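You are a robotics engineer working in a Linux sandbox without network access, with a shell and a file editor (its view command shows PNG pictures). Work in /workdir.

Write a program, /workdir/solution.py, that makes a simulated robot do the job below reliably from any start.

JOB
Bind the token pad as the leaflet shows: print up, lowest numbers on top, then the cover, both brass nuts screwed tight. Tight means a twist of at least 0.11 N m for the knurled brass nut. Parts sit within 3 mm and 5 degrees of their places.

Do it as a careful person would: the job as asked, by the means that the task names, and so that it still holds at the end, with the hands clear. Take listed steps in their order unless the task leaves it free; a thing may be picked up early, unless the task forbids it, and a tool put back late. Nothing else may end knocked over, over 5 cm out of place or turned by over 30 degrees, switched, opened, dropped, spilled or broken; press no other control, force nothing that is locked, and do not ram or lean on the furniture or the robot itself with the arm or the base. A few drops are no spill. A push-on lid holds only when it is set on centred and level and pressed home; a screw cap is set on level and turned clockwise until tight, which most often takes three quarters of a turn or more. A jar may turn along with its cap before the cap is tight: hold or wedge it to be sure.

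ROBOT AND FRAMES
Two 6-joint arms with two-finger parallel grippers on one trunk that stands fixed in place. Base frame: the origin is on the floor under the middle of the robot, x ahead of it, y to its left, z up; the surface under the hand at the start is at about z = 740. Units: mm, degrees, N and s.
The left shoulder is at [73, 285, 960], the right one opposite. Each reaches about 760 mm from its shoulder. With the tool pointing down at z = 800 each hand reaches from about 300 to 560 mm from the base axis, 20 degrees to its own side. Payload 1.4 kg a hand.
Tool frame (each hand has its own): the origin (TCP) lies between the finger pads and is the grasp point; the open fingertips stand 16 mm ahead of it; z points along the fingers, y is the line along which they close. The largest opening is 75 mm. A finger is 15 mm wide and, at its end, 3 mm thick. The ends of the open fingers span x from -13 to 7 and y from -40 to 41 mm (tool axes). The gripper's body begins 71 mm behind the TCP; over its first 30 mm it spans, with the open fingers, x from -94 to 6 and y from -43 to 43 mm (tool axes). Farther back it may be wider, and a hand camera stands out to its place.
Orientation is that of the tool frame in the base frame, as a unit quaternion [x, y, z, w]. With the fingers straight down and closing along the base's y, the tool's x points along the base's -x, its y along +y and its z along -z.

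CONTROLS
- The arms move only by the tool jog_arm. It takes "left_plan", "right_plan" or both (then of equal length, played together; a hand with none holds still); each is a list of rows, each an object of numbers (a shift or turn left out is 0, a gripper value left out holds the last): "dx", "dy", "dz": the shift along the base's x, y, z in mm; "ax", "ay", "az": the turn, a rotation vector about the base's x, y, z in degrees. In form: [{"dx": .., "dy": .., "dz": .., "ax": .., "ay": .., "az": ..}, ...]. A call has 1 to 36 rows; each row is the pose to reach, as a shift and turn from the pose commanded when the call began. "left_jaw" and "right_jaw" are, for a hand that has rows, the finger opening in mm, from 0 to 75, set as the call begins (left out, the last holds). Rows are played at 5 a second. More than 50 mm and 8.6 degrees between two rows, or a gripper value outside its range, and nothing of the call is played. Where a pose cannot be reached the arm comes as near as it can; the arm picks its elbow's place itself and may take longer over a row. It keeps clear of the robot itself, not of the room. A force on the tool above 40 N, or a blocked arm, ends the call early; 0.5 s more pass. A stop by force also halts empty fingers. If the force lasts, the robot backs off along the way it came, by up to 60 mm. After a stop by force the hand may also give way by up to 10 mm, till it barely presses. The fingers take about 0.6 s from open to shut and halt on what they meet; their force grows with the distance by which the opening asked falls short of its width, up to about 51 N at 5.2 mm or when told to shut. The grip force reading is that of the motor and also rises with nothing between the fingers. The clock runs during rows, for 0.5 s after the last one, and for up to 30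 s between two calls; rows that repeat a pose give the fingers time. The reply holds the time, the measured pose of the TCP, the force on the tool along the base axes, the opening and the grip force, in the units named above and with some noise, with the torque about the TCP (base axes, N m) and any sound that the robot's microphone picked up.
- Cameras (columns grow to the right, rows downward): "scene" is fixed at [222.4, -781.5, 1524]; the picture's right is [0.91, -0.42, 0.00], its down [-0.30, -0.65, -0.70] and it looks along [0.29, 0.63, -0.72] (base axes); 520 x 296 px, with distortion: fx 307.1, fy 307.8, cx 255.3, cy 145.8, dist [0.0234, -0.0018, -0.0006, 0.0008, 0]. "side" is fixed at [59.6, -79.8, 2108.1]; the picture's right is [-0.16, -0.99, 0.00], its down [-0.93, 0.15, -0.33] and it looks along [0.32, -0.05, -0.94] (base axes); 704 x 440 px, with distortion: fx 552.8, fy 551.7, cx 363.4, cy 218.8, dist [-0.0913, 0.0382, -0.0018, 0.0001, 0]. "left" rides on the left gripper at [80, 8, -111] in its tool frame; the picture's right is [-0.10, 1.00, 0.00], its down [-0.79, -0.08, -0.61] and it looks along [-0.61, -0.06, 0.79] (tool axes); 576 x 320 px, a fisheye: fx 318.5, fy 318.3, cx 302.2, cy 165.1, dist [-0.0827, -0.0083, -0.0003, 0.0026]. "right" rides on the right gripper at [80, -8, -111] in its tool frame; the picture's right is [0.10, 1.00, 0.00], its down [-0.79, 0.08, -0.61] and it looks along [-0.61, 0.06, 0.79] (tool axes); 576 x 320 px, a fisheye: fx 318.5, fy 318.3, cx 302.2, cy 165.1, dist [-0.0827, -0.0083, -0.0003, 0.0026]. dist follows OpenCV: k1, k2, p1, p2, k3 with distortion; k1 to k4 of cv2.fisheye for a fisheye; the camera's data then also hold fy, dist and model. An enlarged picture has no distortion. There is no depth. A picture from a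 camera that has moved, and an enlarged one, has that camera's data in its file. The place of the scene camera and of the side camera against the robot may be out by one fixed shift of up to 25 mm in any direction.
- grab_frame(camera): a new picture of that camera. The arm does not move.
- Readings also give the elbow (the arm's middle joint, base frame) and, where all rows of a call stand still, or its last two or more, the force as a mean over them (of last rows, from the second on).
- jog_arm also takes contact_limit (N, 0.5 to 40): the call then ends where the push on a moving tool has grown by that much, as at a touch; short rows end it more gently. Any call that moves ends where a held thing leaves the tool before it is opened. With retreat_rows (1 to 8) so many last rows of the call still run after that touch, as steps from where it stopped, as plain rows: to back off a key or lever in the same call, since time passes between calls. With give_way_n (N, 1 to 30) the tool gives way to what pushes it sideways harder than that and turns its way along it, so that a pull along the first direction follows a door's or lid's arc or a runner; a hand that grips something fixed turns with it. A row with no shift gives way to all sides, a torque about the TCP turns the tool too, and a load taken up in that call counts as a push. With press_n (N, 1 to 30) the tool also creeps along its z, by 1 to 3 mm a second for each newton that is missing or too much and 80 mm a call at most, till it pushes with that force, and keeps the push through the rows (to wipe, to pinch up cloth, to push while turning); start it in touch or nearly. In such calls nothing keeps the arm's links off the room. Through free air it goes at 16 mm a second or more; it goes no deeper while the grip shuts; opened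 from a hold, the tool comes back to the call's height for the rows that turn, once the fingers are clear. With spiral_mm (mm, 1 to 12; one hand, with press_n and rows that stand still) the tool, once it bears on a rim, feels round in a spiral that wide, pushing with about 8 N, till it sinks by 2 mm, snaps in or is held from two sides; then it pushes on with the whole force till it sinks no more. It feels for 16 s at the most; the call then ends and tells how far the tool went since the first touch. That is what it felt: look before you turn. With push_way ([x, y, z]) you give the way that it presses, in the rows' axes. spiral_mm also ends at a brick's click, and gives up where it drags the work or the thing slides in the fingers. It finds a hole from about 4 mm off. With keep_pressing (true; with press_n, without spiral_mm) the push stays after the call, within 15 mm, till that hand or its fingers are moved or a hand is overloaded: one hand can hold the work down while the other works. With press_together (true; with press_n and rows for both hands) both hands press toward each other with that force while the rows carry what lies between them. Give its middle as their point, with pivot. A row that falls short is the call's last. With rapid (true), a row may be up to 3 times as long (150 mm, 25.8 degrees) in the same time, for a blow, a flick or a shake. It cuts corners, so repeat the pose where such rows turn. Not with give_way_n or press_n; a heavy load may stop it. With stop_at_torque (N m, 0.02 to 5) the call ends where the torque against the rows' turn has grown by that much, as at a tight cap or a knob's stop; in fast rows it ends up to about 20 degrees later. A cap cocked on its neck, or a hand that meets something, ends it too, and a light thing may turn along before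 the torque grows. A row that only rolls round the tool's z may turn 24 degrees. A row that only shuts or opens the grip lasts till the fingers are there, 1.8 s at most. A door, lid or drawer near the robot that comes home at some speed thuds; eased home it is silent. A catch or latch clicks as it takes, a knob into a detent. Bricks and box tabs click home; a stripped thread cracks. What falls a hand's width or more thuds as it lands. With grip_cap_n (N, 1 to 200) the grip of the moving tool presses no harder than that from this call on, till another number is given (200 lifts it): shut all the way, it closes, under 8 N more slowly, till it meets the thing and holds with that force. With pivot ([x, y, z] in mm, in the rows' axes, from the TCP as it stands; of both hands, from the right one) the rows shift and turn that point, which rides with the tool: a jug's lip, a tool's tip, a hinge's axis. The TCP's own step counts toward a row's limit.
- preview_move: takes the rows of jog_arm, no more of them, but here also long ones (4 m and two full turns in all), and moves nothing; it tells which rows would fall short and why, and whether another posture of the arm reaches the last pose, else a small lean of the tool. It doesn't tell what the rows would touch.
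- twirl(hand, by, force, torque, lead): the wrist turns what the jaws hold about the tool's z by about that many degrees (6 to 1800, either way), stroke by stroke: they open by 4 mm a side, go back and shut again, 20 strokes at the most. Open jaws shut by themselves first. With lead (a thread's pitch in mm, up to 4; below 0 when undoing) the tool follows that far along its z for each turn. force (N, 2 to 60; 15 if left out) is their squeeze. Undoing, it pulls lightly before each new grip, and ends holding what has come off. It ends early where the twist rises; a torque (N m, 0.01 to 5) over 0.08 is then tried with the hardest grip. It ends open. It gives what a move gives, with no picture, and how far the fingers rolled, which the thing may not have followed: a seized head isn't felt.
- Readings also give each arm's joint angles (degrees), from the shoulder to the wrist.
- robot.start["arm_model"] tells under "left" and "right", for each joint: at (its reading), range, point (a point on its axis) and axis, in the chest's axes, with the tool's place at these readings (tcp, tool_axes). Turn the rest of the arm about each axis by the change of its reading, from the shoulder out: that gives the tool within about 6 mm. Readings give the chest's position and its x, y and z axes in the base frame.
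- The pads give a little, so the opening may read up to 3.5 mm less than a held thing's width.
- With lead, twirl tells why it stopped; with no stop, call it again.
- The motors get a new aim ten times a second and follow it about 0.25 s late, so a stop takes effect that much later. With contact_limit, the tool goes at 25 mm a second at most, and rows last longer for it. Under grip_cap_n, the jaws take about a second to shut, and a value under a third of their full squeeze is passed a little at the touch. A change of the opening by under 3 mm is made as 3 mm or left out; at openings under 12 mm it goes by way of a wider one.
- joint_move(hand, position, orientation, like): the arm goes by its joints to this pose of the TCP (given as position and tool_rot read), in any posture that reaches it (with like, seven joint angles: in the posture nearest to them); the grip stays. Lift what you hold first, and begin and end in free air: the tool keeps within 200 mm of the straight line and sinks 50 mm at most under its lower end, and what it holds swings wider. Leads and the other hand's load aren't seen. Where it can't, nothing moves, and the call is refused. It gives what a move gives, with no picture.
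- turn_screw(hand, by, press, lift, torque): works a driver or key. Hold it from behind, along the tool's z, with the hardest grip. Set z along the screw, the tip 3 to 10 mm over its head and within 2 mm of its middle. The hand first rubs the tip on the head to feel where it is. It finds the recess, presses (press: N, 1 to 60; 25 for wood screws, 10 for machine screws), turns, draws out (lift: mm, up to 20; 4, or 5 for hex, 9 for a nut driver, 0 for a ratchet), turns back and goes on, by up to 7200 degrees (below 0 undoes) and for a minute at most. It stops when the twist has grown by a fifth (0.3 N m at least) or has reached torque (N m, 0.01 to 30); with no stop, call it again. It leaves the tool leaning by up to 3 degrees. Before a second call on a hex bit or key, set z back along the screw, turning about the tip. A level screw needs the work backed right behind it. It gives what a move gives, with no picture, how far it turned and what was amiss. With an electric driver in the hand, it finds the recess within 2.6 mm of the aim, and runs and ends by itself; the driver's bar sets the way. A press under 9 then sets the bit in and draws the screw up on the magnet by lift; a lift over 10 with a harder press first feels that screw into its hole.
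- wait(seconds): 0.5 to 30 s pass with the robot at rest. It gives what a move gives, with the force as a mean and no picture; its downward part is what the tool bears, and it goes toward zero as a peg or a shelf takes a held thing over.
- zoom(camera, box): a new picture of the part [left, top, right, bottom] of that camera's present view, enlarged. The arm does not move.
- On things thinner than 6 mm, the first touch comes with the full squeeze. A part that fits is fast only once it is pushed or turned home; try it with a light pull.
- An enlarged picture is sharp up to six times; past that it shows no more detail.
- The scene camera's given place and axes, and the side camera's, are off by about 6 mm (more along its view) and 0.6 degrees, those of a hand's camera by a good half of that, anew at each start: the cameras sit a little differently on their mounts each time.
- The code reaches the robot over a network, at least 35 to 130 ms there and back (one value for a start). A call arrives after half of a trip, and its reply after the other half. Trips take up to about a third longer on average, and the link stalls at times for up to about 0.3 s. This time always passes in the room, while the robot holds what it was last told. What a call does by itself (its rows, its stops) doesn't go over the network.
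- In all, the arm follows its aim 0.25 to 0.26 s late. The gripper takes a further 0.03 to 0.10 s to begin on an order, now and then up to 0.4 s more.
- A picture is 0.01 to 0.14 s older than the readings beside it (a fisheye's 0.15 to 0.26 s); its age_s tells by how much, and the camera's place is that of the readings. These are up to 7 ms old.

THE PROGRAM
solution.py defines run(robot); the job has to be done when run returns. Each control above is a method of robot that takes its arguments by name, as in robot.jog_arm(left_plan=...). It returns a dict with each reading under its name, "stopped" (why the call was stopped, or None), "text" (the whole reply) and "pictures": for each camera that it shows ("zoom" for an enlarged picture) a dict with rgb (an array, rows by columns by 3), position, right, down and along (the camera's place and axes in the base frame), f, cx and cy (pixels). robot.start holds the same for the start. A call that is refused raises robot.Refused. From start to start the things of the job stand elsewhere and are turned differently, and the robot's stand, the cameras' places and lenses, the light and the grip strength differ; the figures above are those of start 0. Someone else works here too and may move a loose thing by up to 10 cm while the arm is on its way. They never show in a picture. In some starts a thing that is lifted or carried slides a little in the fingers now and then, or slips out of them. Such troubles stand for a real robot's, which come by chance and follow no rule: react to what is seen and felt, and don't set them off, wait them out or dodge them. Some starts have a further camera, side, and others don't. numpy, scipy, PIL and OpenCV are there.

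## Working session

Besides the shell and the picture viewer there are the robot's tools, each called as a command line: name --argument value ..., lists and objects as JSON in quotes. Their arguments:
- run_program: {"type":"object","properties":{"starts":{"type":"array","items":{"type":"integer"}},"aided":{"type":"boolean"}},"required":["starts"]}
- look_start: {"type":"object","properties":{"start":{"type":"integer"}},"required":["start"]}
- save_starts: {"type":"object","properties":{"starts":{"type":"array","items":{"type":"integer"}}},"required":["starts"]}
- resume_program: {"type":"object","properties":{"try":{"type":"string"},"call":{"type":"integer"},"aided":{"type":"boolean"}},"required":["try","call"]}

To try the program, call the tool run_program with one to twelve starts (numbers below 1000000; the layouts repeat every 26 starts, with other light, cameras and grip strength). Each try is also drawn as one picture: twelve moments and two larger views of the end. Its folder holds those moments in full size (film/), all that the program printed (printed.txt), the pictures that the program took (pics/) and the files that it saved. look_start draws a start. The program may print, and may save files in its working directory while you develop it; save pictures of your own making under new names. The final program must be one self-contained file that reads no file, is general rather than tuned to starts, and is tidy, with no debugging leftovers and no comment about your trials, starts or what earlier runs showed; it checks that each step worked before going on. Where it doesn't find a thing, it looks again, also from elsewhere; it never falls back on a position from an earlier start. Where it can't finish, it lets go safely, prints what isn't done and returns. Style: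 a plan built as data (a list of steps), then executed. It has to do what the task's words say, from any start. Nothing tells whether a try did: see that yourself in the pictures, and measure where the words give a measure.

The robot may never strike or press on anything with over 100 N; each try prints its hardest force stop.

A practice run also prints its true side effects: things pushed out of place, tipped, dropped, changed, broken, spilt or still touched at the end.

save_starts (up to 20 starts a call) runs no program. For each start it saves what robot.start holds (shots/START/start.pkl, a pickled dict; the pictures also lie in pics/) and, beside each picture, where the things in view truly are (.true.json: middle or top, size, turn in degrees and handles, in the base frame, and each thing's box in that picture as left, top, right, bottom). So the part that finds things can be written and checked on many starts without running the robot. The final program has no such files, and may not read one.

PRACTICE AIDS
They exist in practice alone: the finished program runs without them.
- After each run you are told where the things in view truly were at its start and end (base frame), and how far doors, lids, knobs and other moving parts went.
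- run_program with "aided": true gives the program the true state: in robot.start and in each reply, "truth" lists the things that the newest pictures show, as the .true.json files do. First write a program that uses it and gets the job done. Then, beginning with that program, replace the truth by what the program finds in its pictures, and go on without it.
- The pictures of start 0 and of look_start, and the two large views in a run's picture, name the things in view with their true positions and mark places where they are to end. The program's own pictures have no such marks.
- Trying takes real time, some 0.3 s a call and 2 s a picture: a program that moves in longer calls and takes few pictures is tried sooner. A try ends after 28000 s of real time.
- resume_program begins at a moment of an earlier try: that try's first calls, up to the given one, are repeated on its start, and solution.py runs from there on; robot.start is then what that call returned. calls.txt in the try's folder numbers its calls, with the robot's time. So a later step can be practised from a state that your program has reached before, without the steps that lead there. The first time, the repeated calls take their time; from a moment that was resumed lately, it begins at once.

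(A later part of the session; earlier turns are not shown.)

```bash
cd /workdir && cat src/a_geom.py src/d_robot.py
```

```text
import collections
import copy
import itertools

import cv2
import numpy as np
from scipy.spatial import ConvexHull, cKDTree
from scipy.spatial.transform import Rotation

UP = np.array([0.0, 0.0, 1.0])
HANDS = ("left", "right")


# ---------------------------------------------------------------- geometry

def turn(axis, degrees):
    """Rotation matrix about an axis."""
    axis = np.asarray(axis, float)
    return Rotation.from_rotvec(axis / np.linalg.norm(axis) * np.radians(degrees)).as_matrix()


def rotvec(rot):
    return np.degrees(Rotation.from_matrix(rot).as_rotvec())


def from_rotvec(degrees):
    return Rotation.from_rotvec(np.radians(degrees)).as_matrix()


def pose(position=(0, 0, 0), rot=None):
    out = np.eye(4)
    out[:3, 3] = position
    if rot is not None:
        out[:3, :3] = rot
    return out


def flat_pose(x, y, z, yaw):
    return pose((x, y, z), turn(UP, yaw))


def inverse(frame):
    return pose(-frame[:3, :3].T @ frame[:3, 3], frame[:3, :3].T)


def apply(frame, points):
    """Points moved by a pose, or by each of a stack of poses."""
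    origin = frame[:3, 3] if frame.ndim == 2 else frame[..., None, :3, 3]
    return np.asarray(points, float) @ frame[..., :3, :3].swapaxes(-1, -2) + origin


def shifted(frame, shift):
    out = frame.copy()
    out[..., :3, 3] += shift
    return out


def yaw_of(frame):
    return np.degrees(np.arctan2(frame[1, 0], frame[0, 0]))


def tilt_of(frame):
    return np.degrees(np.arccos(np.clip(frame[2, 2], -1, 1)))


def wrap(degrees):
    return (degrees + 180) % 360 - 180


def unit(vector):
    return vector / (np.linalg.norm(vector, axis=-1, keepdims=True) + 1e-12)


def heading(degrees):
    return np.array([np.cos(np.radians(degrees)), np.sin(np.radians(degrees)), 0.0])


def between(start, end, share):
    """The pose that share of the way from one pose to another."""
    rot = from_rotvec(share * rotvec(end[:3, :3] @ start[:3, :3].T)) @ start[:3, :3]
    return pose(start[:3, 3] + share * (end[:3, 3] - start[:3, 3]), rot)


def difference(frame, other):
    """Shift and turn from the other pose to this one."""
    return np.concatenate([frame[:3, 3] - other[:3, 3], rotvec(frame[:3, :3] @ other[:3, :3].T)])


def distance(frame, other):
    return np.linalg.norm(frame[..., :3, 3] - other[..., :3, 3], axis=-1)


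def pointing(position, yaw, pitch=0.0):
    """A tool pose with level jaws, the fingers leaning from straight down toward the heading yaw."""
    rot = np.column_stack([-heading(yaw), heading(yaw + 90), -UP])
    return pose(position, rot @ turn((0, 1, 0), -pitch))


def levelled(frame, height):
    return flat_pose(*frame[:2, 3], height, yaw_of(frame))


def ring(count):
    angles = np.arange(count) * 2 * np.pi / count
    return np.column_stack([np.cos(angles), np.sin(angles), np.zeros(count)])


def outside(hulls, points):
    """About how far each point lies outside the nearest of some convex bodies."""
    planes = [ConvexHull(hull).equations for hull in hulls]
    return np.min([(points @ faces[:, :3].T + faces[:, 3]).max(-1) for faces in planes], 0)


# -------------------------------------------------------------- kinematics

class Kinematics:
    """Closed-form model of one arm. A posture is (azimuth, upper arm's pitch, forearm's pitch,
    wrist's pitch, side swing, roll) in degrees, with the pitches counted from straight up."""

    def __init__(self, model, chest):
        points, axes = np.array(model["point"]) + chest, np.array(model["axis"])
        wrist = points[5] + axes[5] * ((points[6] - points[5]) @ axes[5])
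        self.base = np.array([*points[0, :2], points[1, 2]])
        self.shoulder = np.linalg.norm(points[1] - self.base)
        self.upper = np.linalg.norm(points[3] - points[1])
        self.fore = np.linalg.norm(points[4] - points[3])
        self.link = np.linalg.norm(wrist - points[4])
        self.wrist = np.array(model["tool_axes"]) @ (wrist - chest - model["tcp"])

    def joints(self, posture):
        """Shoulder, elbow, forearm's end and wrist."""
        out = heading(posture[0])
        points = [self.base + self.shoulder * out]
        for length, pitch in zip((self.upper, self.fore, self.link), np.radians(posture[1:4])):
            points.append(points[-1] + length * (np.sin(pitch) * out + np.cos(pitch) * UP))
        return np.array(points)

    def forward(self, posture):
        rot = Rotation.from_euler("ZYX", [posture[0], posture[3], posture[4]], degrees=True).as_matrix()
        rot = rot @ turn(UP, posture[5])
        return pose(self.joints(posture)[-1] - rot @ self.wrist, rot)

    def solve(self, frames):
        """Postures for a stack of tool poses; out of reach, the elbow comes out bent backward."""
        rot = frames[..., :3, :3]
        wrist = frames[..., :3, 3] + rot @ self.wrist - self.base
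        azimuth = np.arctan2(wrist[..., 1], wrist[..., 0])
        c, s = np.cos(azimuth)[..., None], np.sin(azimuth)[..., None]
        outward, sideways = c * rot[..., 0, :] + s * rot[..., 1, :], c * rot[..., 1, :] - s * rot[..., 0, :]
        pitch = np.arctan2(outward[..., 2], rot[..., 2, 2]) % (2 * np.pi)
        swing = -np.arcsin(np.clip(sideways[..., 2], -1, 1))
        roll = np.arctan2(sideways[..., 0], sideways[..., 1])
        r = np.hypot(wrist[..., 0], wrist[..., 1]) - self.shoulder - self.link * np.sin(pitch)
        h = wrist[..., 2] - self.link * np.cos(pitch)
        cosine = (r * r + h * h - self.upper ** 2 - self.fore ** 2) / (2 * self.upper * self.fore)
        bend = np.arccos(np.clip(cosine, -1, 1))
        upper = np.arctan2(r, h) - np.arctan2(self.fore * np.sin(bend), self.upper + self.fore * np.cos(bend))
        bend = bend - 3.5 * np.maximum(cosine - 1, 0)
        return np.degrees(np.stack([azimuth, upper, upper + bend, pitch, swing, roll], -1))

    @staticmethod
    def margin(posture):
        """How many degrees a posture keeps from its limits."""
        azimuth, upper, fore, pitch, swing, roll = np.moveaxis(posture, -1, 0)
        return np.min([(fore - upper - 12) / 2, 135 - fore + upper, 100 - abs(azimuth), upper + 35,
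                       84 - abs(pitch - fore - 13.75), 70 - abs(swing), 112 - abs(roll)], axis=0)


# ------------------------------------------------------------- calibration

class Trouble(Exception):
    """A step didn't go as planned."""


class Calibration:
    """Kalman filter over the errors of both arms' readings and the places of the slabs that they see."""

    # joint offsets, the sag of four joints, shift and tilt of the arm's foot, turn of the camera
    SPREAD = [0.7, 1.2, 1.0, 3.0, 1.5, 3.0] + [1.0, 1.0, 3.0, 1.0] + [10, 4, 3] + [0.8, 0.4] + [0.3, 0.3, 0.3]
    NOISE = np.array([1.0, 1.0, 0.6, 0.2, 0.2, 0.25])

    def __init__(self):
        size = len(self.SPREAD)
        self.slots = {hand: size * i + np.arange(size) for i, hand in enumerate(HANDS)}
        self.slots.update({name: 2 * size + 3 * i + np.arange(3) for i, name in enumerate(THICKNESS)})
        self.covariance = np.diag(np.square(self.SPREAD * 2 + [0.0] * 3 * len(THICKNESS)))
        self.state = np.zeros(len(self.covariance))
        self.placed = set()

    def observe(self, arm, view, name, fit, level):
        """Takes in a slab seen lying level with its top at that height; one that has moved starts anew."""
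        in_tool = inverse(arm.truly(view.posture)) @ fit.frame
        noise = 4 * fit.covariance + np.diag(self.NOISE ** 2)
        own, place = self.slots[arm.hand], self.slots[name]
        used = np.concatenate([own, place])

        def misfit(values):
            seen = arm.truly(view.posture, values[:-3]) @ in_tool
            return difference(seen, flat_pose(*values[-3:-1], level, values[-1]))

        for anew in ([False, True] if name in self.placed else [True]):
            state, covariance = self.state.copy(), self.covariance.copy()
            if anew:
                state[place] = *fit.frame[:2, 3], yaw_of(fit.frame)
                covariance[place] = covariance[:, place] = 0
                covariance[place, place] = 300.0 ** 2
            estimate, slopes = state, np.zeros((6, len(state)))
            for _ in range(3):
                error = misfit(estimate[used])
                slopes[:, used] = np.transpose([misfit(estimate[used] + step) - error
                                                for step in 0.01 * np.eye(len(used))]) / 0.01
                error = error + slopes @ (state - estimate)
                weight = np.linalg.inv(slopes @ covariance @ slopes.T + noise)
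                gain = covariance @ slopes.T @ weight
                estimate = state - gain @ error
            debug('cal', arm.hand, name, anew, error, round(error @ weight @ error, 1))
            if error @ weight @ error < 22:
                self.state, self.covariance = estimate, covariance - gain @ slopes @ covariance
                self.covariance = (self.covariance + self.covariance.T) / 2
                self.placed.add(name)
                return


# -------------------------------------------------------------------- arms

OPEN = 75.0
SAFE = TABLE + POST_TOP + 17
STAND_FRONT = 152.0
FINGERTIP = np.array([5.5, 1.65, 14.2])
CAMERA_HULL = np.array([(x, y, z) for x, z in ((98, -108), (68, -92), (0, -150), (90, -140)) for y in (-28, 28)], float)


def approach(start, end, count):
    """Rows that wait at one pose, go evenly to the other and wait there."""
    return [between(start, end, i / count) for i in range(count + 1)] + [end]


class Link:
    """The robot and its latest readings."""

    def __init__(self, robot):
        self.robot, self.readings, self.still = robot, robot.start, False

    def call(self, control, **arguments):
        try:
            reply = getattr(self.robot, control)(**arguments)
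        except self.robot.Refused as refusal:
            raise Trouble(f"{control} was refused: {refusal}") from None
        if "left_position" in reply:
            self.readings, self.still = reply, False
        return reply


class Arm:
    """One arm with its camera. Poses are true ones, as far as the calibration knows them."""

    def __init__(self, link, hand, calibration):
        start = link.robot.start
        self.link, self.hand, self.calibration = link, hand, calibration
        self.side = 1 if hand == "left" else -1
        self.kinematics = Kinematics(start["arm_model"][hand], np.array(start["chest position"]))
        self.lens = View(start["pictures"][hand])
        self.lens.pose = inverse(self.read_pose()) @ self.lens.pose
        self.mount_shift, self.cast, self.pushed = np.zeros(3), None, 0.0
        self.carry(None)

    def carry(self, name, held=None):
        """Notes what the hand holds, and its frame in the tool's."""
        self.part, self.held = name, held
        self.floor = TABLE + 34 if name == "board" else SAFE
        self.load = np.zeros((0, 3)) if name is None else apply(held, body_of(name))

    def has_hold(self):
        expected = 2 * NUT_RADIUS if self.part == "nut" else WIDTH
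        return -5 < self.reading("width") - expected < 9 and self.reading("grip_force") > 4

    def reading(self, name):
        return np.array(self.link.readings[f"{self.hand}_{name}"], float)

    def read_pose(self):
        return pose(self.reading("position"), Rotation.from_quat(self.reading("tool_rot")).as_matrix())

    def posture(self):
        return self.kinematics.solve(self.read_pose())

    def errors(self):
        return self.calibration.state[self.calibration.slots[self.hand]]

    @staticmethod
    def bends(posture, errors):
        bends = errors[:6] + np.sin(np.radians(posture)) * np.pad(errors[6:10], 1)
        bends[..., 1:4] = np.cumsum(bends[..., 1:4], -1)
        return bends

    def foot(self, errors):
        base = self.kinematics.base
        return pose(base + errors[10:13], from_rotvec([*errors[13:15], 0])) @ pose(-base)

    def truly(self, posture, errors=None):
        """Where the tool is while the motors read this posture."""
        errors = self.errors() if errors is None else errors
        tool = self.kinematics.forward(posture + self.bends(posture, errors))
        return self.foot(errors) @ tool @ pose(rot=from_rotvec(errors[15:]))

    def posture_for(self, frames):
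        """What the motors read while the tool is at these poses."""
        errors = self.errors()
        true = self.kinematics.solve(inverse(self.foot(errors)) @ frames @ pose(rot=from_rotvec(-errors[15:])))
        return true - self.bends(true - self.bends(true, errors), errors)

    def as_read(self, frame):
        """The pose that the readings give while the tool is at this one."""
        posture = self.posture_for(frame)
        return shifted(self.kinematics.forward(posture), frame[:3, 3] - self.truly(posture)[:3, 3])

    def margin(self, frames):
        """How well the arm keeps from its limits at these poses, and the camera from the robot's stand."""
        camera = apply(frames, CAMERA_HULL)
        room = (camera[..., 0] - STAND_FRONT + 0.6 * np.maximum(camera[..., 2] - 820, 0)).min(-1)
        return np.minimum(self.kinematics.margin(self.posture_for(frames)), room / 2)

    def tool(self):
        return self.truly(self.posture())

    def eye(self):
        return apply(self.tool(), self.lens.pose[:3, 3] + self.mount_shift)

    def azimuth(self, point):
        offset = np.asarray(point)[:2] - self.kinematics.base[:2]
        return np.degrees(np.arctan2(offset[1], offset[0]))

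    def radial(self, azimuth, radius, height, pitch):
        """A tool pose in the arm's own plane; azimuths count toward the other arm."""
        yaw = -self.side * azimuth
        return pointing((self.kinematics.base + radius * heading(yaw)) * [1, 1, 0] + height * UP, yaw, pitch)

    def raised(self, frames, extra=0.0):
        """The poses, lifted till the hand and its load are above all that stands on the table."""
        points = np.vstack([*gripper_hulls(OPEN), CAMERA_HULL, self.load])
        lowest = apply(frames, points)[..., 2].min(-1)
        return shifted(frames, np.maximum(self.floor + extra - lowest, 0)[..., None] * UP)

    # ---- motion

    def play(self, frames, jaw=None, **options):
        """Goes through the poses, a row each; what the tool trails its command by is made up for."""
        path = [self.tool()]
        for frame in frames:
            last, step = path[-1], difference(frame, path[-1])
            count = int(max(np.linalg.norm(step[:3]) / 46, np.linalg.norm(step[3:]) / 8)) + 1
            path += [between(last, frame, (i + 1) / count) for i in range(count)]
        if jaw is not None:
            options[f"{self.hand}_jaw"] = float(jaw)
        for first in range(1, len(path), 36):
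            start = self.read_pose()
            rows = [dict(zip(("dx", "dy", "dz", "ax", "ay", "az"), difference(self.as_read(frame), start).round(3).tolist()))
                    for frame in path[first:first + 36]]
            reply = self.link.call("jog_arm", **{f"{self.hand}_plan": rows}, **options)
            if "out of reach" in reply["text"]:
                debug('SHORT', [l for l in reply["text"].splitlines() if "out of reach" in l])
            if self.part and not self.has_hold():
                raise Trouble(f"the {self.part} slipped from the {self.hand} hand")
            if reply["stopped"]:
                debug('STOPPED', reply["stopped"])
                self.pushed = 0.0
                return reply["stopped"]
        return None

    def straight(self, target, step=15.0, **options):
        start = self.tool()
        change = difference(target, start)
        count = int(min(np.ceil(max(np.linalg.norm(change[:3]) / step, np.linalg.norm(change[3:]) / 5, 1)), 34))
        return self.play([between(start, target, (i + 1) / count) for i in range(count)] + [target], **options)

    def reach(self, target, step, tolerance):
        """Goes straight to a pose, and adds what the joints' friction has swallowed."""
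        for _ in range(3):
            self.straight(target, step)
            if distance(self.tool(), target) < tolerance:
                return

    def push(self, depth):
        """Keeps the command that far below the tool, which then bears down with about 0.9 N a millimetre."""
        if abs(depth - self.pushed) > 1:
            shift, self.pushed = (self.pushed - depth) * UP, depth
            self.straight(shifted(self.tool(), shift), 4)

    def jaws(self, opening, **options):
        """Sets the fingers and waits for them; gives the opening that they reached."""
        self.play([self.tool()] * 6, opening, **options)
        return float(self.reading("width"))

    def backed_off(self, target, lift):
        """A pose from which every joint comes to the target from its usual side, taking up its play."""
        return self.truly(self.posture_for(shifted(target, lift * UP)) + [2.0, 0, 0, 0, 1.8, 1.8])

    def rise(self):
        target = self.raised(self.tool(), 4)
        if target[2, 3] > self.tool()[2, 3] + 8:
            if self.margin(target) < -3:
                target = shifted(target, -15 * heading(self.azimuth(target[:3, 3])))
            self.straight(target)

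    def travel(self, target):
        """Goes by the joints to a pose, above all that stands on the table."""
        if self.margin(target) < -2:
            raise Trouble(f"the {self.hand} hand can't reach that far")
        near = self.backed_off(target, 18 if self.margin(shifted(target, 18 * UP)) > 2 else 0)
        for _ in range(4):
            self.rise()
            start, end = self.posture(), self.posture_for(near)
            path = np.array([self.truly(start + share * (end - start)) for share in np.linspace(0, 1, 161)])
            path = self.raised(path, -4)
            rows = np.cumsum([0] + [max(np.linalg.norm(step[:3]) / 40, np.linalg.norm(step[3:]) / 7)
                                    for step in map(difference, path[1:], path)])
            shares = np.linspace(0, 1, int(1.3 * rows[-1]) + 3)[1:]
            eased = shares - 0.3 * np.sin(2 * np.pi * shares) / (2 * np.pi)
            frames = [*path[np.searchsorted(rows, eased * rows[-1]).clip(0, 160)], *approach(near, target, 4)]
            stopped = self.play(frames)
            miss = difference(self.tool(), target)
            if not stopped and np.linalg.norm(miss[:3]) < 12 and np.linalg.norm(miss[3:]) < 3 and miss[2] > -5:
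                return
            debug('travel miss', miss)
        raise Trouble(f"the {self.hand} hand doesn't get to where it should")

    def settle(self, target, points, tolerance, tries=10):
        """Comes down to a pose again and again, till these points of the tool frame are near enough.
        The joints stick and slip, so each time they start well back and arrive from the same side."""
        swing = True
        for attempt in range(tries):
            tool = self.tool()
            aim = target if swing else shifted(tool, 0.7 * (apply(target, points) - apply(tool, points)).mean(0))
            above, aside = shifted(aim, 26 * UP), self.backed_off(aim, 26)
            frames = [between(tool, above, 0.4), between(tool, above, 0.8), above]
            if swing:
                frames += [aside, *approach(aside, shifted(aim, 8 * UP), 3), above]
            self.play(frames + approach(above, aim, 7))
            miss = apply(self.tool(), points) - apply(target, points)
            debug('settle', swing, miss.ravel())
            allowed = tolerance * (1 + attempt / tries)
            if np.linalg.norm(miss[:, :2], axis=1).max() < allowed and abs(miss[:, 2].mean()) < 1.0 + allowed:
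                return
            overshot = -miss.mean(0) @ heading(self.posture()[0] + 90)
            turned = difference(self.tool(), target)[3:]
            swing = overshot > 0.7 * allowed or abs(turned[2]) > 0.7 * allowed or np.linalg.norm(turned) > 0.9

    # ---- the camera

    def hold_still(self):
        for _ in range(4):
            if self.link.still:
                return
            before = self.read_pose()
            self.link.call("wait", seconds=0.5)
            self.link.still = distance(before, self.read_pose()) < 0.6

    def look(self, points=None, at_load=False):
        """An enlarged picture of these points, or else a wide one."""
        self.hold_still()
        tool, middle, half = self.tool(), np.zeros(2), 0.95
        if points is not None:
            local = apply(inverse(tool @ shifted(self.lens.pose, self.mount_shift)), points)
            flat = np.clip(local[:, :2] / np.maximum(local[:, 2:], 20), -1.3, 1.3)
            middle = (flat.min(0) + flat.max(0)) / 2
            middle[1] = np.clip(middle[1], -0.52, 0.5)
            half = np.clip(abs(flat - middle).max() + 0.03, 0.1, half)
        ends = self.lens.project(apply(self.lens.pose, [[*(middle + [side * half, 0]), 1] for side in (-1, 1)]))
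        height, width = self.lens.rgb.shape[:2]
        left = int(np.clip(ends[0, 0], 0, width - 50))
        right = int(np.clip(ends[1, 0], left + 48, width - 1))
        row = int(np.clip(ends[:, 1].mean(), 11, height - 12))
        view = View(self.link.call("zoom", camera=self.hand, box=[left, row - 10, right, row + 10])["pictures"]["zoom"])
        view.posture, view.in_tool = self.posture(), inverse(self.read_pose()) @ view.pose
        hulls = gripper_hulls(float(self.reading("width"))) + ([self.load] if len(self.load) and not at_load else [])
        self.cast = read_colours(self.place(view), self.cast, [apply(tool, hull) for hull in hulls]).cast
        debug_view(self, view, hulls)
        return view

    def place(self, view):
        """Gives a view its pose by the present calibration."""
        view.pose = self.truly(view.posture) @ shifted(view.in_tool, self.mount_shift)
        return view

    def sight_fingertips(self):
        """How far the camera sits from its given place, by where the open fingertips show; None if unclear."""
        tips = np.array([(FINGERTIP + [0, self.reading("width") / 2, 0]) * [1, side, 1] for side in (-1, 1)])
        tool = self.tool()
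        view = self.look(apply(tool, tips * [1, 1.7, 1]))
        pixels = [fingertip(view, tool @ pose(tip)) for tip in tips]
        if any(pixel is None for pixel in pixels):
            return None
        rays = np.array([view.ray(pixel) for pixel in pixels]) @ tool[:3, :3]
        across = np.eye(3) - rays[:, :, None] * rays[:, None]
        eye, misfit = np.linalg.lstsq(np.vstack(across), (across @ tips[:, :, None]).ravel(), rcond=None)[:2]
        debug('tips', self.hand, eye - view.in_tool[:3, 3], misfit)
        return eye - view.in_tool[:3, 3] if misfit[0] < 0.6 else None

    def calibrate_camera(self):
        shifts = []
        for azimuth, radius in itertools.product((25, 40, 10, 32), (330, 380, 290)):
            self.travel(self.radial(azimuth, radius, 900, 0))
            shift = self.sight_fingertips()
            if shift is None:
                continue
            agreeing = [other for other in shifts if np.linalg.norm(other - shift) < 0.8]
            shifts.append(shift)
            self.mount_shift = np.mean(agreeing + [shift], 0) if agreeing else np.median(shifts, 0)
            if agreeing:
                return
        if not shifts:
            raise Trouble(f"the {self.hand} camera doesn't make out its fingertips")
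```

```bash
cd /workdir && cat src/e_bench.py src/f_plan.py
```

```text
# ----------------------------------------------------------- the workplace

WADS = ("blue", "green", "yellow", "pink")
REST = np.array([112.0, 40.0, 14.0])
LOOKOUTS = ((0, 250, 985, 2), (55, 260, 985, 3), (45, 340, 1000, 22), (15, 340, 1000, 22), (-20, 330, 1000, 22))


def top_points(length, width):
    return table_grid((0, 0), (1, 1), 1 / 12, 0)[:, ::3].reshape(-1, 3) * [length / 2, width / 2, 1]


class Bench:
    """Both arms, and what is known of the things on the table."""

    def __init__(self, robot):
        self.link, self.calibration = Link(robot), Calibration()
        self.arms = [Arm(self.link, hand, self.calibration) for hand in HANDS]
        self.slabs, self.nuts, self.rests = {}, [], []
        self.stack, self.turns = ["board"], [0.0, 0.0]

    def level(self, name):
        """The height at which a part's top is expected."""
        if name == "nut":
            return TABLE + NUT_HEIGHT
        if name in self.stack:
            return TABLE + sum(THICKNESS[below] for below in self.stack[:self.stack.index(name) + 1])
        raised = name == "cover" and (name not in self.slabs or self.slabs[name][2, 3] > TABLE + 10)
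        return TABLE + THICKNESS[name] + raised * REST[2]

    def pad(self, above=0.0):
        """The frame of the pad's top, or one that much higher."""
        return levelled(self.slabs[self.stack[-1]], self.level(self.stack[-1]) + above)

    def heads(self, pad=None):
        """Where the posts end."""
        return apply(levelled(self.pad() if pad is None else pad, TABLE + POST_TOP), HOLES)

    def on_posts(self, frame):
        """Whether a slab at this frame has the posts in its holes."""
        if self.stack[-1] not in self.slabs:
            return False
        return np.linalg.norm((apply(frame, HOLES) - self.heads())[:, :2], axis=1).max() < 12

    def note(self, name, frame):
        if name == "nut":
            self.nuts = [other for other in self.nuts if distance(other, frame) > 21] + [frame]
            return
        self.slabs[name] = frame
        if name == "cover" and name not in self.stack and abs(frame[2, 3] - TABLE - REST[2] - THICKNESS[name]) < 5:
            self.rests = [other for other in self.rests if distance(other, frame) > 21] + [frame]

    def forget(self, name, frame):
        self.slabs.pop(name, None)
        self.nuts = [other for other in self.nuts if name != "nut" or distance(other, frame) > 21]

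    def obstacles(self, name, frame):
        """Points on all that stands on the table, but for the part that lies at this frame."""
        points = [apply(other, top_points(LENGTH, WIDTH)) for kind, other in self.slabs.items() if kind != name]
        points += [apply(other, nut_points()) for other in self.nuts if name != "nut" or distance(other, frame) > 21]
        points += [apply(rest, top_points(*REST[:2])) - THICKNESS["cover"] * UP for rest in self.rests
                   if name != "cover" or distance(rest, frame) > 21]
        if name not in self.stack and self.stack[-1] in self.slabs:
            points += [self.heads() - drop * UP for drop in np.arange(0, POST_TOP, 5)]
        return np.vstack([np.zeros((0, 3)), *points])

    def park(self, arm):
        parked = arm.radial(*LOOKOUTS[-1])
        if distance(arm.tool(), parked) > 30:
            arm.travel(parked)

    def go(self, arm, target):
        """Travels there, with the other arm out of the way."""
        self.park(next(other for other in self.arms if other is not arm))
        arm.travel(target)

    # ---- looking

    def measure(self, arm, name, guess):
        """A close look at a part that lies about there; its frame, or None."""
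        frame = self.measure_nut(arm, guess) if name == "nut" else self.measure_slab(arm, name, guess)
        if frame is not None:
            self.forget(name, guess)
            self.note(name, frame)
        return frame

    def measure_nut(self, arm, guess):
        on_pad = guess[2, 3] > self.level("nut") + 25
        level = self.pad(NUT_HEIGHT)[2, 3] if on_pad else self.level("nut")
        for _ in range(2):
            guess = levelled(guess, level)
            frame = fit_nut(arm.look(apply(guess, nut_points(10 if on_pad else 22))), guess)
            if frame is None or distance(frame, guess) < 12:
                break
            guess = frame
        return None if frame is None else levelled(frame, level)

    def measure_slab(self, arm, name, guess):
        for _ in range(2):
            view = arm.look(apply(guess, slab_corners(22, (0, 30 if name == "board" else 0))))
            places = search_slab(view, name, guess[2, 3], guess[:2, 3], (170, 170))
            if not places:
                return None
            guess = min((place for place, _ in places), key=lambda place: distance(place, guess))
            fit = fit_slab(view, name, guess, (60, 60, 30, 6, 6, 20), 48)
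            frame, clarity = facing(view, name, fit.frame)
            if name in self.stack[1:]:
                frame, clarity = (frame if frame[:3, 0] @ self.pad()[:3, 0] > 0 else frame @ HALF_TURN), 1.0
            fit = fit_slab(view, name, frame, (60, 60, 30, 6, 6, 20), 8)
            debug_fit(arm, view, name, fit, places[0][1], clarity)
            if fit.good and clarity > 0.25:
                in_camera = inverse(view.pose) @ fit.frame
                if name not in self.stack and self.on_posts(fit.frame):
                    self.calibration.observe(arm, view, name, fit, self.pad(THICKNESS[name])[2, 3])
                elif name != "cover" or name in self.stack:
                    self.calibration.observe(arm, view, name, fit, self.level(name))
                return arm.place(view).pose @ in_camera
            if view.shows(view.project(apply(guess, slab_corners()))).all():
                break
        return None

    def scan(self, arm, names):
        """Looks for these parts in a wide picture from where the arm is; gives the frames found, by name."""
        view, found = arm.look(), {}
        for name in names:
            if name == "nut":
                guesses = search_nuts(arm.place(view))
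                self.nuts = [nut for nut in self.nuts if all(distance(nut, guess) > 40 for guess in guesses)]
            else:
                guesses = [place for place, share in search_slab(arm.place(view), name, self.level(name)) if share > 0.5]
            for guess in guesses:
                if distance(guess, view.pose) < 620 and guess[0, 3] < 790 and (name == "nut" or name not in found):
                    frame = self.measure(arm, name, guess)
                    if frame is not None:
                        found[name] = frame
        return found

    def survey(self):
        for arm in self.arms:
            self.park(arm)
        for arm in self.arms:
            arm.calibrate_camera()
            for lookout in LOOKOUTS:
                self.go(arm, arm.radial(*lookout))
                self.scan(arm, [*WADS, "board", "cover", "nut"])

    def overlooks(self, point):
        """Arms and poses from which that point shows well, best first."""
        for arm in sorted(self.arms, key=lambda arm: np.linalg.norm((point - arm.kinematics.base)[:2])):
            radius = np.linalg.norm((point - arm.kinematics.base)[:2])
            for swing, height in ((0, 900), (16, 960), (-16, 930)):
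                tool = arm.radial(swing - arm.side * arm.azimuth(point), np.clip(radius - 70, 230, 470), height,
                                  np.clip((radius - 500) / 8, 0, 25))
                if radius < 800 and arm.margin(tool) > 0:
                    yield arm, tool

    def locate(self, name, hint):
        """A part's present frame: where it was seen last, or else wherever it is."""
        for arm, tool in itertools.islice(self.overlooks(hint[:3, 3]), 3) if hint is not None else ():
            self.go(arm, tool)
            frame = self.measure(arm, name, hint)
            frame = self.scan(arm, [name]).get(name) if frame is None else frame
            if frame is not None:
                return frame
        if hint is not None and name not in self.stack:
            self.forget(name, hint)
        for arm, lookout in itertools.product(self.arms, LOOKOUTS):
            self.go(arm, arm.radial(*lookout))
            frame = self.scan(arm, [name]).get(name)
            if frame is not None:
                return frame
        raise Trouble(f"the {name} is nowhere to be seen")


# --------------------------------------------------------- choosing a grasp

Move = collections.namedtuple("Move", "arm grip end")
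LIFT = 76.0
SPOTS = np.array([flat_pose(x, y, TABLE, yaw) for x in range(280, 541, 30) for y in range(-360, 361, 30)
                  for yaw in range(0, 360, 20)])
SLIDES = np.array([length * heading(yaw) for length in (25, 45, 70, 100) for yaw in range(0, 360, 20)])
POSTS = np.vstack([HOLES + rise * UP for rise in np.arange(5, POST_TOP, 5)])


def grasp_pose(offset, yaw, pitch, depth, lean=0):
    """The tool in a part's frame, with the fingertips that far along its x and that deep beside it."""
    tool = pose(rot=turn((1, 0, 0), lean)) @ pointing((0, 0, 0), yaw, pitch)
    lowest = apply(tool, [(7, 0, 16), (-8, 0, 16)])[:, 2].min()
    contact = apply(tool, (7 * np.clip(pitch / 45, -1, 1), 0, 16))
    return shifted(tool, [offset - contact[0], -contact[1], -depth - lowest])


def grasps(name, height, exact):
    """The ways to take a part with its top at that height, and how awkward each is.
    Exact ones hold it squarely and leave the camera a steep view, as the posts call for."""
    if name == "nut":
        ways = itertools.product([0], range(0, 360, 20), [0], [0] if exact else (0, 15, 28, 38, 45), [(0, 7.5)])
    else:
        if name in WADS:
            leans = [(0, 8.0), (-4, 6.0), (4, 6.0)]
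        elif TABLE + 10 < height < TABLE + 25:
            leans = [(0, 5.0), (-4, 6.5), (4, 6.5), (-8, 8.0), (8, 8.0)]
        else:
            leans = [(0, 3.5)]
        if exact:
            ways = itertools.product((-20, 0, 20), (0, 180), [0], (-8, 0, 8, 16), leans[:1])
        else:
            ways = itertools.product(range(-60, 61, 20), (0, 180), (0, -14, 14, -27, 27), (-10, 0, 10, 20, 30, 38, 45), leans)
    grips, awkward = zip(*[(grasp_pose(offset, yaw + skew, pitch, depth, lean),
                            0.3 * abs(offset) + 0.6 * abs(pitch) + 2.5 * abs(skew) + 15 * abs(lean))
                           for offset, yaw, skew, pitch, (lean, depth) in ways])
    return np.array(grips), np.array(awkward)


def touches(name):
    """The ways to set the shut fingertips on a part's top, and how awkward each is."""
    spots = [(0, 0, 0)] if name == "nut" else itertools.product((-55, -20, 20, 55), (-14, 0, 14), [0])
    tools, awkward = [], []
    for spot, yaw, (pitch, roll) in itertools.product(spots, range(0, 360, 20), ((0, 0), (25, 0), (40, 0), (55, 90), (55, -90))):
        if name == "nut" or np.linalg.norm(HOLES - spot, axis=1).min() > 15:
            tool = pointing(spot, yaw, pitch) @ pose(-16 * UP, turn(UP, roll))
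            tools.append(shifted(tool, -apply(tool, list(itertools.product((7, -8), (-3, 3), [16])))[:, 2].min() * UP))
            awkward.append(0.8 * pitch + 0.2 * abs(spot[0]) + 0.8 * abs(spot[1]))
    return np.array(tools), np.array(awkward)


def efforts(arms, frames, grips, lift=LIFT):
    """By arm, frame and grip: how near to its limits the arm works there; infinite where it can't."""
    tools = frames[:, None] @ grips
    margins = np.array([np.minimum(arm.margin(tools), arm.margin(shifted(tools, lift * UP)) + 4) for arm in arms])
    return np.where(margins > 4, 2.5 * np.maximum(20 - margins, 0), np.inf)


def grasp_costs(bench, name, frames):
    """How awkward it is to take a part that lies at each of these frames."""
    grips, awkward = grasps(name, frames[0, 2, 3], False)
    easiest = np.argsort(awkward)[:400]
    return (awkward[easiest] + efforts(bench.arms, frames, grips[easiest])).min((0, 2))


def clearance(tool, obstacles, opening=OPEN):
    """How far the hand keeps from these points."""
    points = apply(inverse(tool), obstacles)
    return outside([*gripper_hulls(opening), CAMERA_HULL], points[np.linalg.norm(points, axis=1) < 230]).min(initial=99)


def room_at(points, obstacles):
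    """How far each point is from the nearest obstacle, seen from above."""
    return np.minimum(cKDTree(obstacles[:, :2]).query(points[..., :2])[0], 200)


def free_spots(bench, name, frame):
    """Places on the table where there is room to lay the part down."""
    spots = shifted(SPOTS, height_of(name) * UP)
    middles = apply(spots, [(x, 0, 0) for x in ([0] if name == "nut" else (-55, -28, 0, 28, 55))])
    room = room_at(middles, bench.obstacles(name, frame)).min(1)
    keep = room > 52
    if name != "board":
        keep &= np.linalg.norm(spots[:, None, :2, 3] - bench.heads()[:, :2], axis=2).min(1) > 110
    return spots[keep], 0.3 * np.maximum(80 - room[keep], 0)


def best_move(bench, name, frame, ends, costs, exact):
    """The handiest way to carry a part to one of these frames; None if there is none.
    The costs are those of the frames, for both arms or for each."""
    grips, awkward = grasps(name, frame[2, 3], exact)
    obstacles = bench.obstacles(name, frame)
    start = awkward + efforts(bench.arms, frame[None], grips)
    least = start.min((0, 1))
    if tilt_of(frame) > 5:
        least[apply(frame @ grips, [(0, -40, 16), (0, 40, 16)])[..., 2].min(1) < TABLE - 1] = np.inf
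    usable = (i for i in np.argsort(least) if np.isfinite(least[i]) and clearance(frame @ grips[i], obstacles) > 2.5
              and (name != "board" or clearance(grips[i], POSTS) > 2.5))
    usable = list(itertools.islice(usable, 40))
    if not usable or not len(ends):
        return None
    total = start[..., usable] + efforts(bench.arms, ends, grips[usable]) + costs[..., None]
    for index in np.argsort(total, axis=None)[:600]:
        hand, end, way = np.unravel_index(index, total.shape)
        grip = grips[usable[way]]
        if np.isfinite(total[hand, end, way]) and (exact or clearance(ends[end] @ grip, obstacles) > 5):
            debug('move', name, exact, HANDS[hand], round(total[hand, end, way]), 'grip', grip[:3, 3], round(yaw_of(grip) + 180), round(180 - tilt_of(grip)), 'to', ends[end][:3, 3], round(yaw_of(ends[end])))
            return Move(bench.arms[hand], grip, ends[end])
    return None


def best_slide(bench, name, frame, costs_at):
    """The handiest way to drag a part to frames for which that function gives low costs; None if there is none."""
    obstacles, ends = bench.obstacles(name, frame), shifted(np.tile(frame, (len(SLIDES), 1, 1)), SLIDES)
    ends[:, 2, 3] = frame[2, 3] if name in bench.stack else TABLE + height_of(name)
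    face = apply(frame, nut_points() if name == "nut" else top_points(LENGTH, WIDTH))
    room = room_at(face + np.linspace(0, 1, 8)[:, None, None, None] * SLIDES[:, None], obstacles).min(-1)
    lengths = np.linalg.norm(SLIDES, axis=1)
    costs = np.minimum(costs_at(ends), 500 + np.linalg.norm(ends[:, :2, 3] - [330, 0], axis=1)) + 0.3 * lengths
    costs += 6 * np.maximum(26 - room[-1], 0) + 25 * np.maximum(np.minimum(room[0], 12) - room.min(0), 0)
    grips, awkward = touches(name)
    total = awkward + efforts(bench.arms, frame[None], grips) + efforts(bench.arms, ends, grips) + costs[:, None]
    for index in np.argsort(total, axis=None)[:600]:
        hand, end, way = np.unravel_index(index, total.shape)
        clear = all(clearance(place @ grips[way], obstacles, 0) > 3 for place in (frame, ends[end]))
        if np.isfinite(total[hand, end, way]) and clear and (name not in bench.stack or clearance(grips[way], POSTS, 0) > 12):
            debug('slide', name, HANDS[hand], round(total[hand, end, way]), 'grip', grips[way][:3, 3], round(180 - tilt_of(grips[way])), 'by', SLIDES[end], room[[0, -1], end])
            return Move(bench.arms[hand], grips[way], ends[end])
    return None


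def next_move(bench, name, frame, goals, goal_costs):
    """The move that takes a part to one of its goals, or else to a spot from where one move will;
    and whether it is the last."""
    move = best_move(bench, name, frame, goals, goal_costs, True)
    if move:
        return move, True
    spots, costs = free_spots(bench, name, frame)
    grips, awkward = grasps(name, TABLE, True)
    arrival = (efforts(bench.arms, goals, grips) + goal_costs[..., None]).min(1, keepdims=True)
    if not np.isfinite(arrival).any():
        raise Trouble(f"no hand can take the {name} to the pad")
    onward = (awkward + efforts(bench.arms, spots, grips) + arrival).min((0, 2))
    onward = np.minimum(onward, 300 + np.linalg.norm(spots[:, :2, 3] - [330, 0], axis=1))
    return best_move(bench, name, frame, spots, costs + onward + 0.05 * distance(spots, frame), False), False


def turning_costs(arms, heads):
    """By arm and post: how awkward it is to turn a nut there."""
    costs = []
    for arm in arms:
        frames = np.array([flat_pose(*head, arm.azimuth(head)) for head in heads])
        grips = np.array([pointing(14 * UP, yaw) for yaw in (-60, 0, 60)])
        costs.append(efforts([arm], frames, grips, 42)[0].max(1))
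    return np.array(costs)


def site_costs(bench, sites):
    """How awkward it is to build the pad at each of these frames."""
    sites = shifted(sites, (TABLE - sites[:, 2:3, 3]) * UP)
    grips, awkward = grasps("blue", TABLE, True)
    costs = (awkward + efforts(bench.arms, shifted(sites, 14 * UP), grips, 90)).min((0, 2))
    return costs + sum(turning_costs(bench.arms, apply(sites, [hole + POST_TOP * UP])[:, 0]).min(0) for hole in HOLES)
```

```bash
cd /workdir && cat src/g_work.py src/h_stack.py
```

```text
# ---------------------------------------------------------- handling parts

GRIP, HARD_GRIP = 20.0, 200.0
VANTAGES = np.array(sorted(itertools.product(range(-120, 121, 10), range(-120, 121, 10), (0, 20, 40)), key=np.linalg.norm))


def sight_nut(arm, guess, normal=UP):
    return fit_nut(arm.look(apply(guess, nut_points(14)), at_load=True), guess, normal)


def inspect(arm):
    """Measures how the part sits in the hand; gives how far it is from where it was taken to sit."""
    before = arm.held
    guess = arm.tool() @ before
    if arm.part == "nut":
        frame = sight_nut(arm, guess, unit(np.cross(UP, arm.tool()[:3, 1])))
    else:
        view = arm.look(apply(guess, slab_corners(12)), at_load=True)
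        fit = fit_slab(view, arm.part, arm.tool() @ before, (30, 30, 20, 12, 12, 20), 48)
        fit = fit_slab(view, arm.part, fit.frame, (10, 10, 10, 5, 5, 5), 8)
        debug_fit(arm, view, arm.part, fit)
        frame = fit.frame if fit.good else None
    if frame is None:
        return None
    arm.carry(arm.part, inverse(arm.tool()) @ frame)
    debug('inhand', difference(inverse(before) @ arm.held, np.eye(4)))
    return np.linalg.norm(arm.load - apply(before, body_of(arm.part)), axis=1).max()


def take(bench, name, frame, move):
    """Picks the part up, if it still lies where the move expects it."""
    arm, planned = move.arm, frame
    bench.go(arm, arm.raised(frame @ move.grip))
    for gap in (18, 0):
        frame = bench.measure(arm, name, frame)
        if frame is None or distance(frame, planned) > 14 or abs(wrap(yaw_of(frame) - yaw_of(planned))) > 7:
            raise Trouble(f"the {name} isn't where it was")
        if gap:
            arm.straight(frame @ pose(gap * UP) @ move.grip)
    target = frame @ move.grip
    miss = difference(arm.tool(), frame @ pose(18 * UP) @ move.grip)
    if np.linalg.norm(miss[:2]) > (1.2 if name == "nut" else 2.0) or np.linalg.norm(miss[3:]) > 1.2:
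        arm.settle(frame @ pose(12 * UP) @ move.grip, [[0, 0, 16]], 1.0 if name == "nut" else 1.6)
    arm.straight(target, 4)
    debug('at grasp', difference(arm.tool(), target), arm.reading('wrist_force'))
    for _ in range(3):
        if arm.tool()[2, 3] > target[2, 3] + 1.5:
            arm.straight(shifted(arm.tool(), -2.2 * UP))
    if arm.tool()[2, 3] > target[2, 3] + 3:
        raise Trouble(f"the fingers don't get down beside the {name}")
    arm.jaws(0, grip_cap_n=HARD_GRIP if name == "nut" else GRIP)
    debug('shut', difference(arm.tool(), target), arm.reading('width'), arm.reading('grip_force'))
    if name == "nut":
        seen = sight_nut(arm, frame)
        held = inverse(arm.tool()) @ (frame if seen is None else seen)
    else:
        held = inverse(arm.tool()) @ frame @ pose(rot=turn(UP, wrap(2 * yaw_of(move.grip)) / 2 * 0.7))
    arm.carry(name, held)
    bench.forget(name, frame)
    arm.straight(shifted(arm.tool(), 20 * UP), 5)
    arm.rise()
    inspect(arm)


def overhang(arm):
    """How far the fingertips reach below the held part."""
    tips = apply(inverse(arm.held), [(x, y * arm.reading("width") / 2, 16) for x in (-8, 7) for y in (-1, 1)])
    return -tips[:, 2].min() - height_of(arm.part)


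def set_down(bench, arm, end):
    """Lowers the part to that frame and lets it go; gives the frame at which it is then found."""
    name = arm.part
    target = shifted(end @ inverse(arm.held), max(overhang(arm), 0) * UP)
    if arm.tool()[2, 3] > target[2, 3] + 50:
        arm.straight(shifted(target, 14 * UP), 10)
    if arm.tool()[2, 3] > target[2, 3] + 1:
        arm.straight(target, 3)
    debug('lowered', difference(arm.tool(), target), arm.reading('wrist_force'))
    sink(arm, arm.tool()[2, 3] - target[2, 3] + 0.5, 3)
    arm.carry(None)
    arm.jaws(OPEN)
    arm.straight(shifted(arm.tool(), 20 * UP), 7)
    arm.rise()
    bench.note(name, end)
    frame = bench.measure(arm, name, end)
    return bench.locate(name, end) if frame is None else frame


def lay_down(bench, arm, end):
    """Carries the part to a spot on the table and sets it down."""
    bench.go(arm, arm.raised(end @ inverse(arm.held)))
    inspect(arm)
    return set_down(bench, arm, end)


def rub(bench, arm, tool, depth, shifts):
    """Presses the shut fingertips on what lies under that pose, and moves them through these shifts."""
    bench.go(arm, arm.raised(tool))
    arm.jaws(0, grip_cap_n=GRIP)
    arm.straight(shifted(tool, 6 * UP), 5)
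    arm.straight(shifted(tool, -depth * UP), 2)
    debug('rub', difference(arm.tool(), tool), arm.reading('wrist_force'))
    arm.play([shifted(arm.tool(), shift) for shift in shifts])
    debug('rubbed', difference(arm.tool(), tool), arm.reading('wrist_force'))
    arm.straight(shifted(arm.tool(), (depth + 20) * UP), 6)
    let_go(bench)


def slide(bench, name, frame, costs_at):
    """Drags a part over the table to where that function's costs are low; gives its frame."""
    move = best_slide(bench, name, frame, costs_at)
    if move is None:
        raise Trouble(f"no hand gets at the {name} where it lies")
    way = (move.end - frame)[:3, 3]
    rub(bench, move.arm, frame @ move.grip, 12, np.linspace(0, way + 14 * unit(way * [1, 1, 0]), 20))
    end = levelled(move.end, move.end[2, 3])
    bench.forget(name, frame)
    bench.note(name, end)
    return bench.locate(name, end)


def fetch(bench, name, frame, goals, goal_costs):
    """Gets the part into a hand that can take it to one of the goals; gives that arm."""
    for _ in range(5):
        move, last = next_move(bench, name, frame, goals, goal_costs)
        if move is None:
            frame = slide(bench, name, frame, lambda ends: grasp_costs(bench, name, ends))
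            continue
        take(bench, name, frame, move)
        if last:
            return move.arm
        frame = lay_down(bench, move.arm, move.end)
    raise Trouble(f"the {name} doesn't come to lie handily")


def vantage(arm, tool, heads):
    """The pose nearest to that one from which the camera sees these post heads past the load."""
    tools = shifted(np.tile(tool, (len(VANTAGES), 1, 1)), VANTAGES)
    local = (heads - tools[:, None, :3, 3]) @ tool[:3, :3]
    eye = arm.lens.pose[:3, 3]
    sights = eye + np.linspace(0.2, 1, 40)[:, None, None, None] * (local - eye)
    free = outside([*gripper_hulls(float(arm.reading("width"))), arm.load], sights).min((0, 2)) > 7
    shown = arm.lens.shows(arm.lens.project(local), 12).all(1)
    fine = np.flatnonzero(free & shown & (arm.margin(tools) > 5))
    if not len(fine):
        raise Trouble("the posts can't be seen past the hand")
    return tools[fine[0]]


def sight_head(arm, head):
    view = arm.look(apply(pose(head), revolved([(13, -6), (13, 10)])))
    frame = fit_round(view, pose(head), POST_PROFILE, (10, 10, 0.01, 0.01, 0.01, 0.01), shafted=True)
    return None if frame is None else frame[:3, 3]


def sight_posts(arm, heads):
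    """A level frame midway between the posts' heads, set like the pad's; None if they aren't about there."""
    seen = [sight_head(arm, head) for head in heads]
    if any(point is None for point in seen):
        return None
    eye, span = arm.eye(), seen[1] - seen[0]
    middle = eye + (np.mean(seen, 0) - eye) * np.linalg.norm(HOLES[1] - HOLES[0]) / np.linalg.norm(span)
    debug('posts', np.linalg.norm(span), middle - heads.mean(0))
    if abs(middle[2] - heads[0, 2]) > 3.5:
        return None
    return flat_pose(*middle, np.degrees(np.arctan2(span[1], span[0]))) @ pose(-HOLES.mean(0))


def sink(arm, depth, slack):
    """Goes straight down by that much, unless the hand falls behind by more than the slack."""
    goal, behind = arm.tool()[2, 3] - depth, 0.0
    while arm.tool()[2, 3] > goal + 0.7 and behind < slack:
        before = arm.tool()
        step = np.clip(before[2, 3] - goal, 2.5, 6)
        arm.straight(shifted(before, -step * UP), 1.3)
        gained = before[2, 3] - arm.tool()[2, 3]
        behind += max(step - gained, -1)
        debug('sink', round(step, 1), difference(arm.tool(), before)[:3], arm.reading('wrist_force'))
        if gained < step / 2 and arm.reading("wrist_force")[2] > 4.5:
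            break


def let_go(bench):
    """Empties both hands, laying down what they still hold, and lifts them clear."""
    for arm in bench.arms:
        name = arm.part
        if name:
            frame = levelled(arm.tool() @ arm.held, TABLE + height_of(name))
            if arm.has_hold():
                arm.rise()
                spots, costs = free_spots(bench, name, frame)
                costs = costs + efforts([arm], spots, inverse(arm.held)[None]).ravel() + 0.1 * distance(spots, frame)
                obstacles = bench.obstacles(name, frame)
                for spot in spots[np.argsort(costs)[:200]]:
                    if clearance(spot @ inverse(arm.held), obstacles) > 5:
                        lay_down(bench, arm, spot)
                        break
            else:
                bench.note(name, frame)
        arm.carry(None)
        arm.push(0)
        if arm.reading("width") < OPEN - 4:
            arm.jaws(OPEN)
        arm.rise()


# ------------------------------------------------------ building the stack

def bring_pad_near(bench):
    """Drags the pad to a better place if the hands can't work on it where it is."""
    for _ in range(4):
        if np.isfinite(site_costs(bench, bench.pad()[None])[0]):
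            return
        top = bench.stack[-1]
        slide(bench, top, bench.locate(top, bench.pad()), lambda ends: 3 * site_costs(bench, ends))
    raise Trouble("the pad lies out of the hands' reach")


def place_board(bench):
    """Leaves the back board where it lies, unless the hands would work there at the limit of their reach."""
    for _ in range(3):
        frame = bench.locate("board", bench.slabs.get("board"))
        cost = site_costs(bench, frame[None])[0]
        debug('site', cost)
        if cost < 30:
            return
        spots, costs = free_spots(bench, "board", frame)
        costs += 3 * site_costs(bench, spots) + 0.1 * distance(spots, frame)
        move = best_move(bench, "board", frame, spots, costs, False)
        if move is None or site_costs(bench, move.end[None])[0] > cost - 15:
            break
        take(bench, "board", frame, move)
        lay_down(bench, move.arm, move.end)
    bring_pad_near(bench)


def aim_at_posts(bench, arm):
    """Looks past the held slab for the posts; gives the frame between their heads."""
    top = bench.stack[-1]
    for _ in range(4):
        over = levelled(bench.pad(), TABLE + POST_TOP + THICKNESS[arm.part] + 18)
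        bench.go(arm, vantage(arm, over @ inverse(arm.held), bench.heads()))
        if inspect(arm) is None:
            raise Trouble(f"the {arm.part} can't be made out in the hand")
        posts = sight_posts(arm, bench.heads())
        if posts is not None:
            bench.slabs[top] = levelled(posts, bench.level(top))
            return posts
        if bench.measure(arm, top, bench.pad()) is None:
            bench.locate(top, bench.pad())
    raise Trouble("the posts can't be made out")


def descent(name, way):
    """The frames that a slab goes through against that of the posts' heads, and how deep its holes must get.
    A hole's lower edge catches where a post's thread ends, if it rubs there. So a wad leans, and pushes
    the posts along the way it leans: then they only touch the holes' upper edges."""
    def at(depth, leaning, pushed):
        middle = HOLES.mean(0)
        place = pose(middle + [2.5 * way * pushed, -2.5 * pushed, -depth], from_rotvec([5 * leaning, 3 * way * leaning, 0]))
        return place @ pose(THICKNESS[name] * UP - middle)

    if name == "cover":
        return [at(depth, 0, 0) for depth in (*np.arange(-4.5, 6), 6, 6)], 3.0
    frames = [at(depth, 1, np.clip((depth - 4) / 8, 0, 1)) for depth in range(-7, 14)]
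    return frames + [at(14, 0.6, 1), at(15, 0.3, 1), at(16, 0, 1), at(16, 0, 1)], 11.0


def thread(bench, arm):
    """Brings the held slab's holes over the posts and down on them."""
    name = arm.part
    for number in range(4):
        posts = aim_at_posts(bench, arm)
        frames, needed = descent(name, (-1) ** (number + len(bench.stack)))
        for _ in range(3):
            if overhang(arm) + THICKNESS[name] < min(2.5, THICKNESS[name] / 3):
                raise Trouble(f"the {name} has slid to the fingers' ends")
            arm.settle(posts @ frames[0] @ inverse(arm.held), apply(arm.held, HOLES), 0.5)
            slid = inspect(arm)
            if slid is not None and slid < 1.2:
                break
        arm.play([posts @ frame @ inverse(arm.held) for frame in frames[1:]])
        seen = inspect(arm) is not None
        depths = posts[2, 3] - apply(arm.tool() @ arm.held, HOLES - THICKNESS[name] * UP)[:, 2]
        debug('RESULT', name, 'PASS' if depths.min() > needed else 'FAIL', depths, arm.reading('wrist_force'))
        if seen and depths.min() > min(needed, posts[2, 3] - bench.pad()[2, 3] - overhang(arm) - 2):
            return
        arm.straight(shifted(arm.tool(), 25 * UP), 3)
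    raise Trouble(f"the {name} doesn't go onto the posts")


def is_seated(bench, name, frame):
    gaps = apply(frame, HOLES)[:, 2] - bench.pad(THICKNESS[name])[2, 3]
    debug('seat', name, gaps, tilt_of(frame), bench.on_posts(frame))
    return bench.on_posts(frame) and gaps.max() < 2.2 and tilt_of(frame) < 1.6


def rub_down(bench, name, frame):
    """Rubs a slab that hangs on the posts to and fro with the fingertips, so that it drops; gives its frame."""
    spot, heads = apply(frame, (0, 9, 0)), bench.heads()
    tools = np.array([pointing(spot + 16 * UP, yaw_of(frame) + yaw) for yaw in range(0, 360, 30)])
    tools = tools[[outside(gripper_hulls(0), apply(inverse(tool), heads)).min() > 4 for tool in tools]]
    costs = efforts(bench.arms, tools, np.eye(4)[None], 40)[..., 0]
    if not np.isfinite(costs).any():
        return frame
    hand, way = np.unravel_index(costs.argmin(), costs.shape)
    swings = 17 * np.sin(np.radians(np.arange(20, 721, 20)))
    rub(bench, bench.arms[hand], tools[way], 6, swings[:, None] * levelled(frame, 0)[:3, 1])
    return bench.locate(name, frame)


def rubbed_flat(bench, name, frame):
    for _ in range(2):
        if bench.on_posts(frame) and not is_seated(bench, name, frame):
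            frame = rub_down(bench, name, frame)
    return frame


def stack(bench, name):
    """Puts a slab over the posts, flat on what is there already."""
    bring_pad_near(bench)
    frame = rubbed_flat(bench, name, bench.locate(name, bench.slabs.get(name)))
    if not is_seated(bench, name, frame):
        arm = fetch(bench, name, frame, bench.pad(THICKNESS[name])[None], np.zeros(1))
        thread(bench, arm)
        seat = levelled(arm.tool() @ arm.held, bench.pad(THICKNESS[name])[2, 3])
        bench.slabs[bench.stack[-1]] = shifted(seat, -THICKNESS[name] * UP)
        if not is_seated(bench, name, rubbed_flat(bench, name, set_down(bench, arm, seat))):
            raise Trouble(f"the {name} doesn't lie flat on the pad")
    del bench.slabs[bench.stack[-1]]
    bench.stack.append(name)
```

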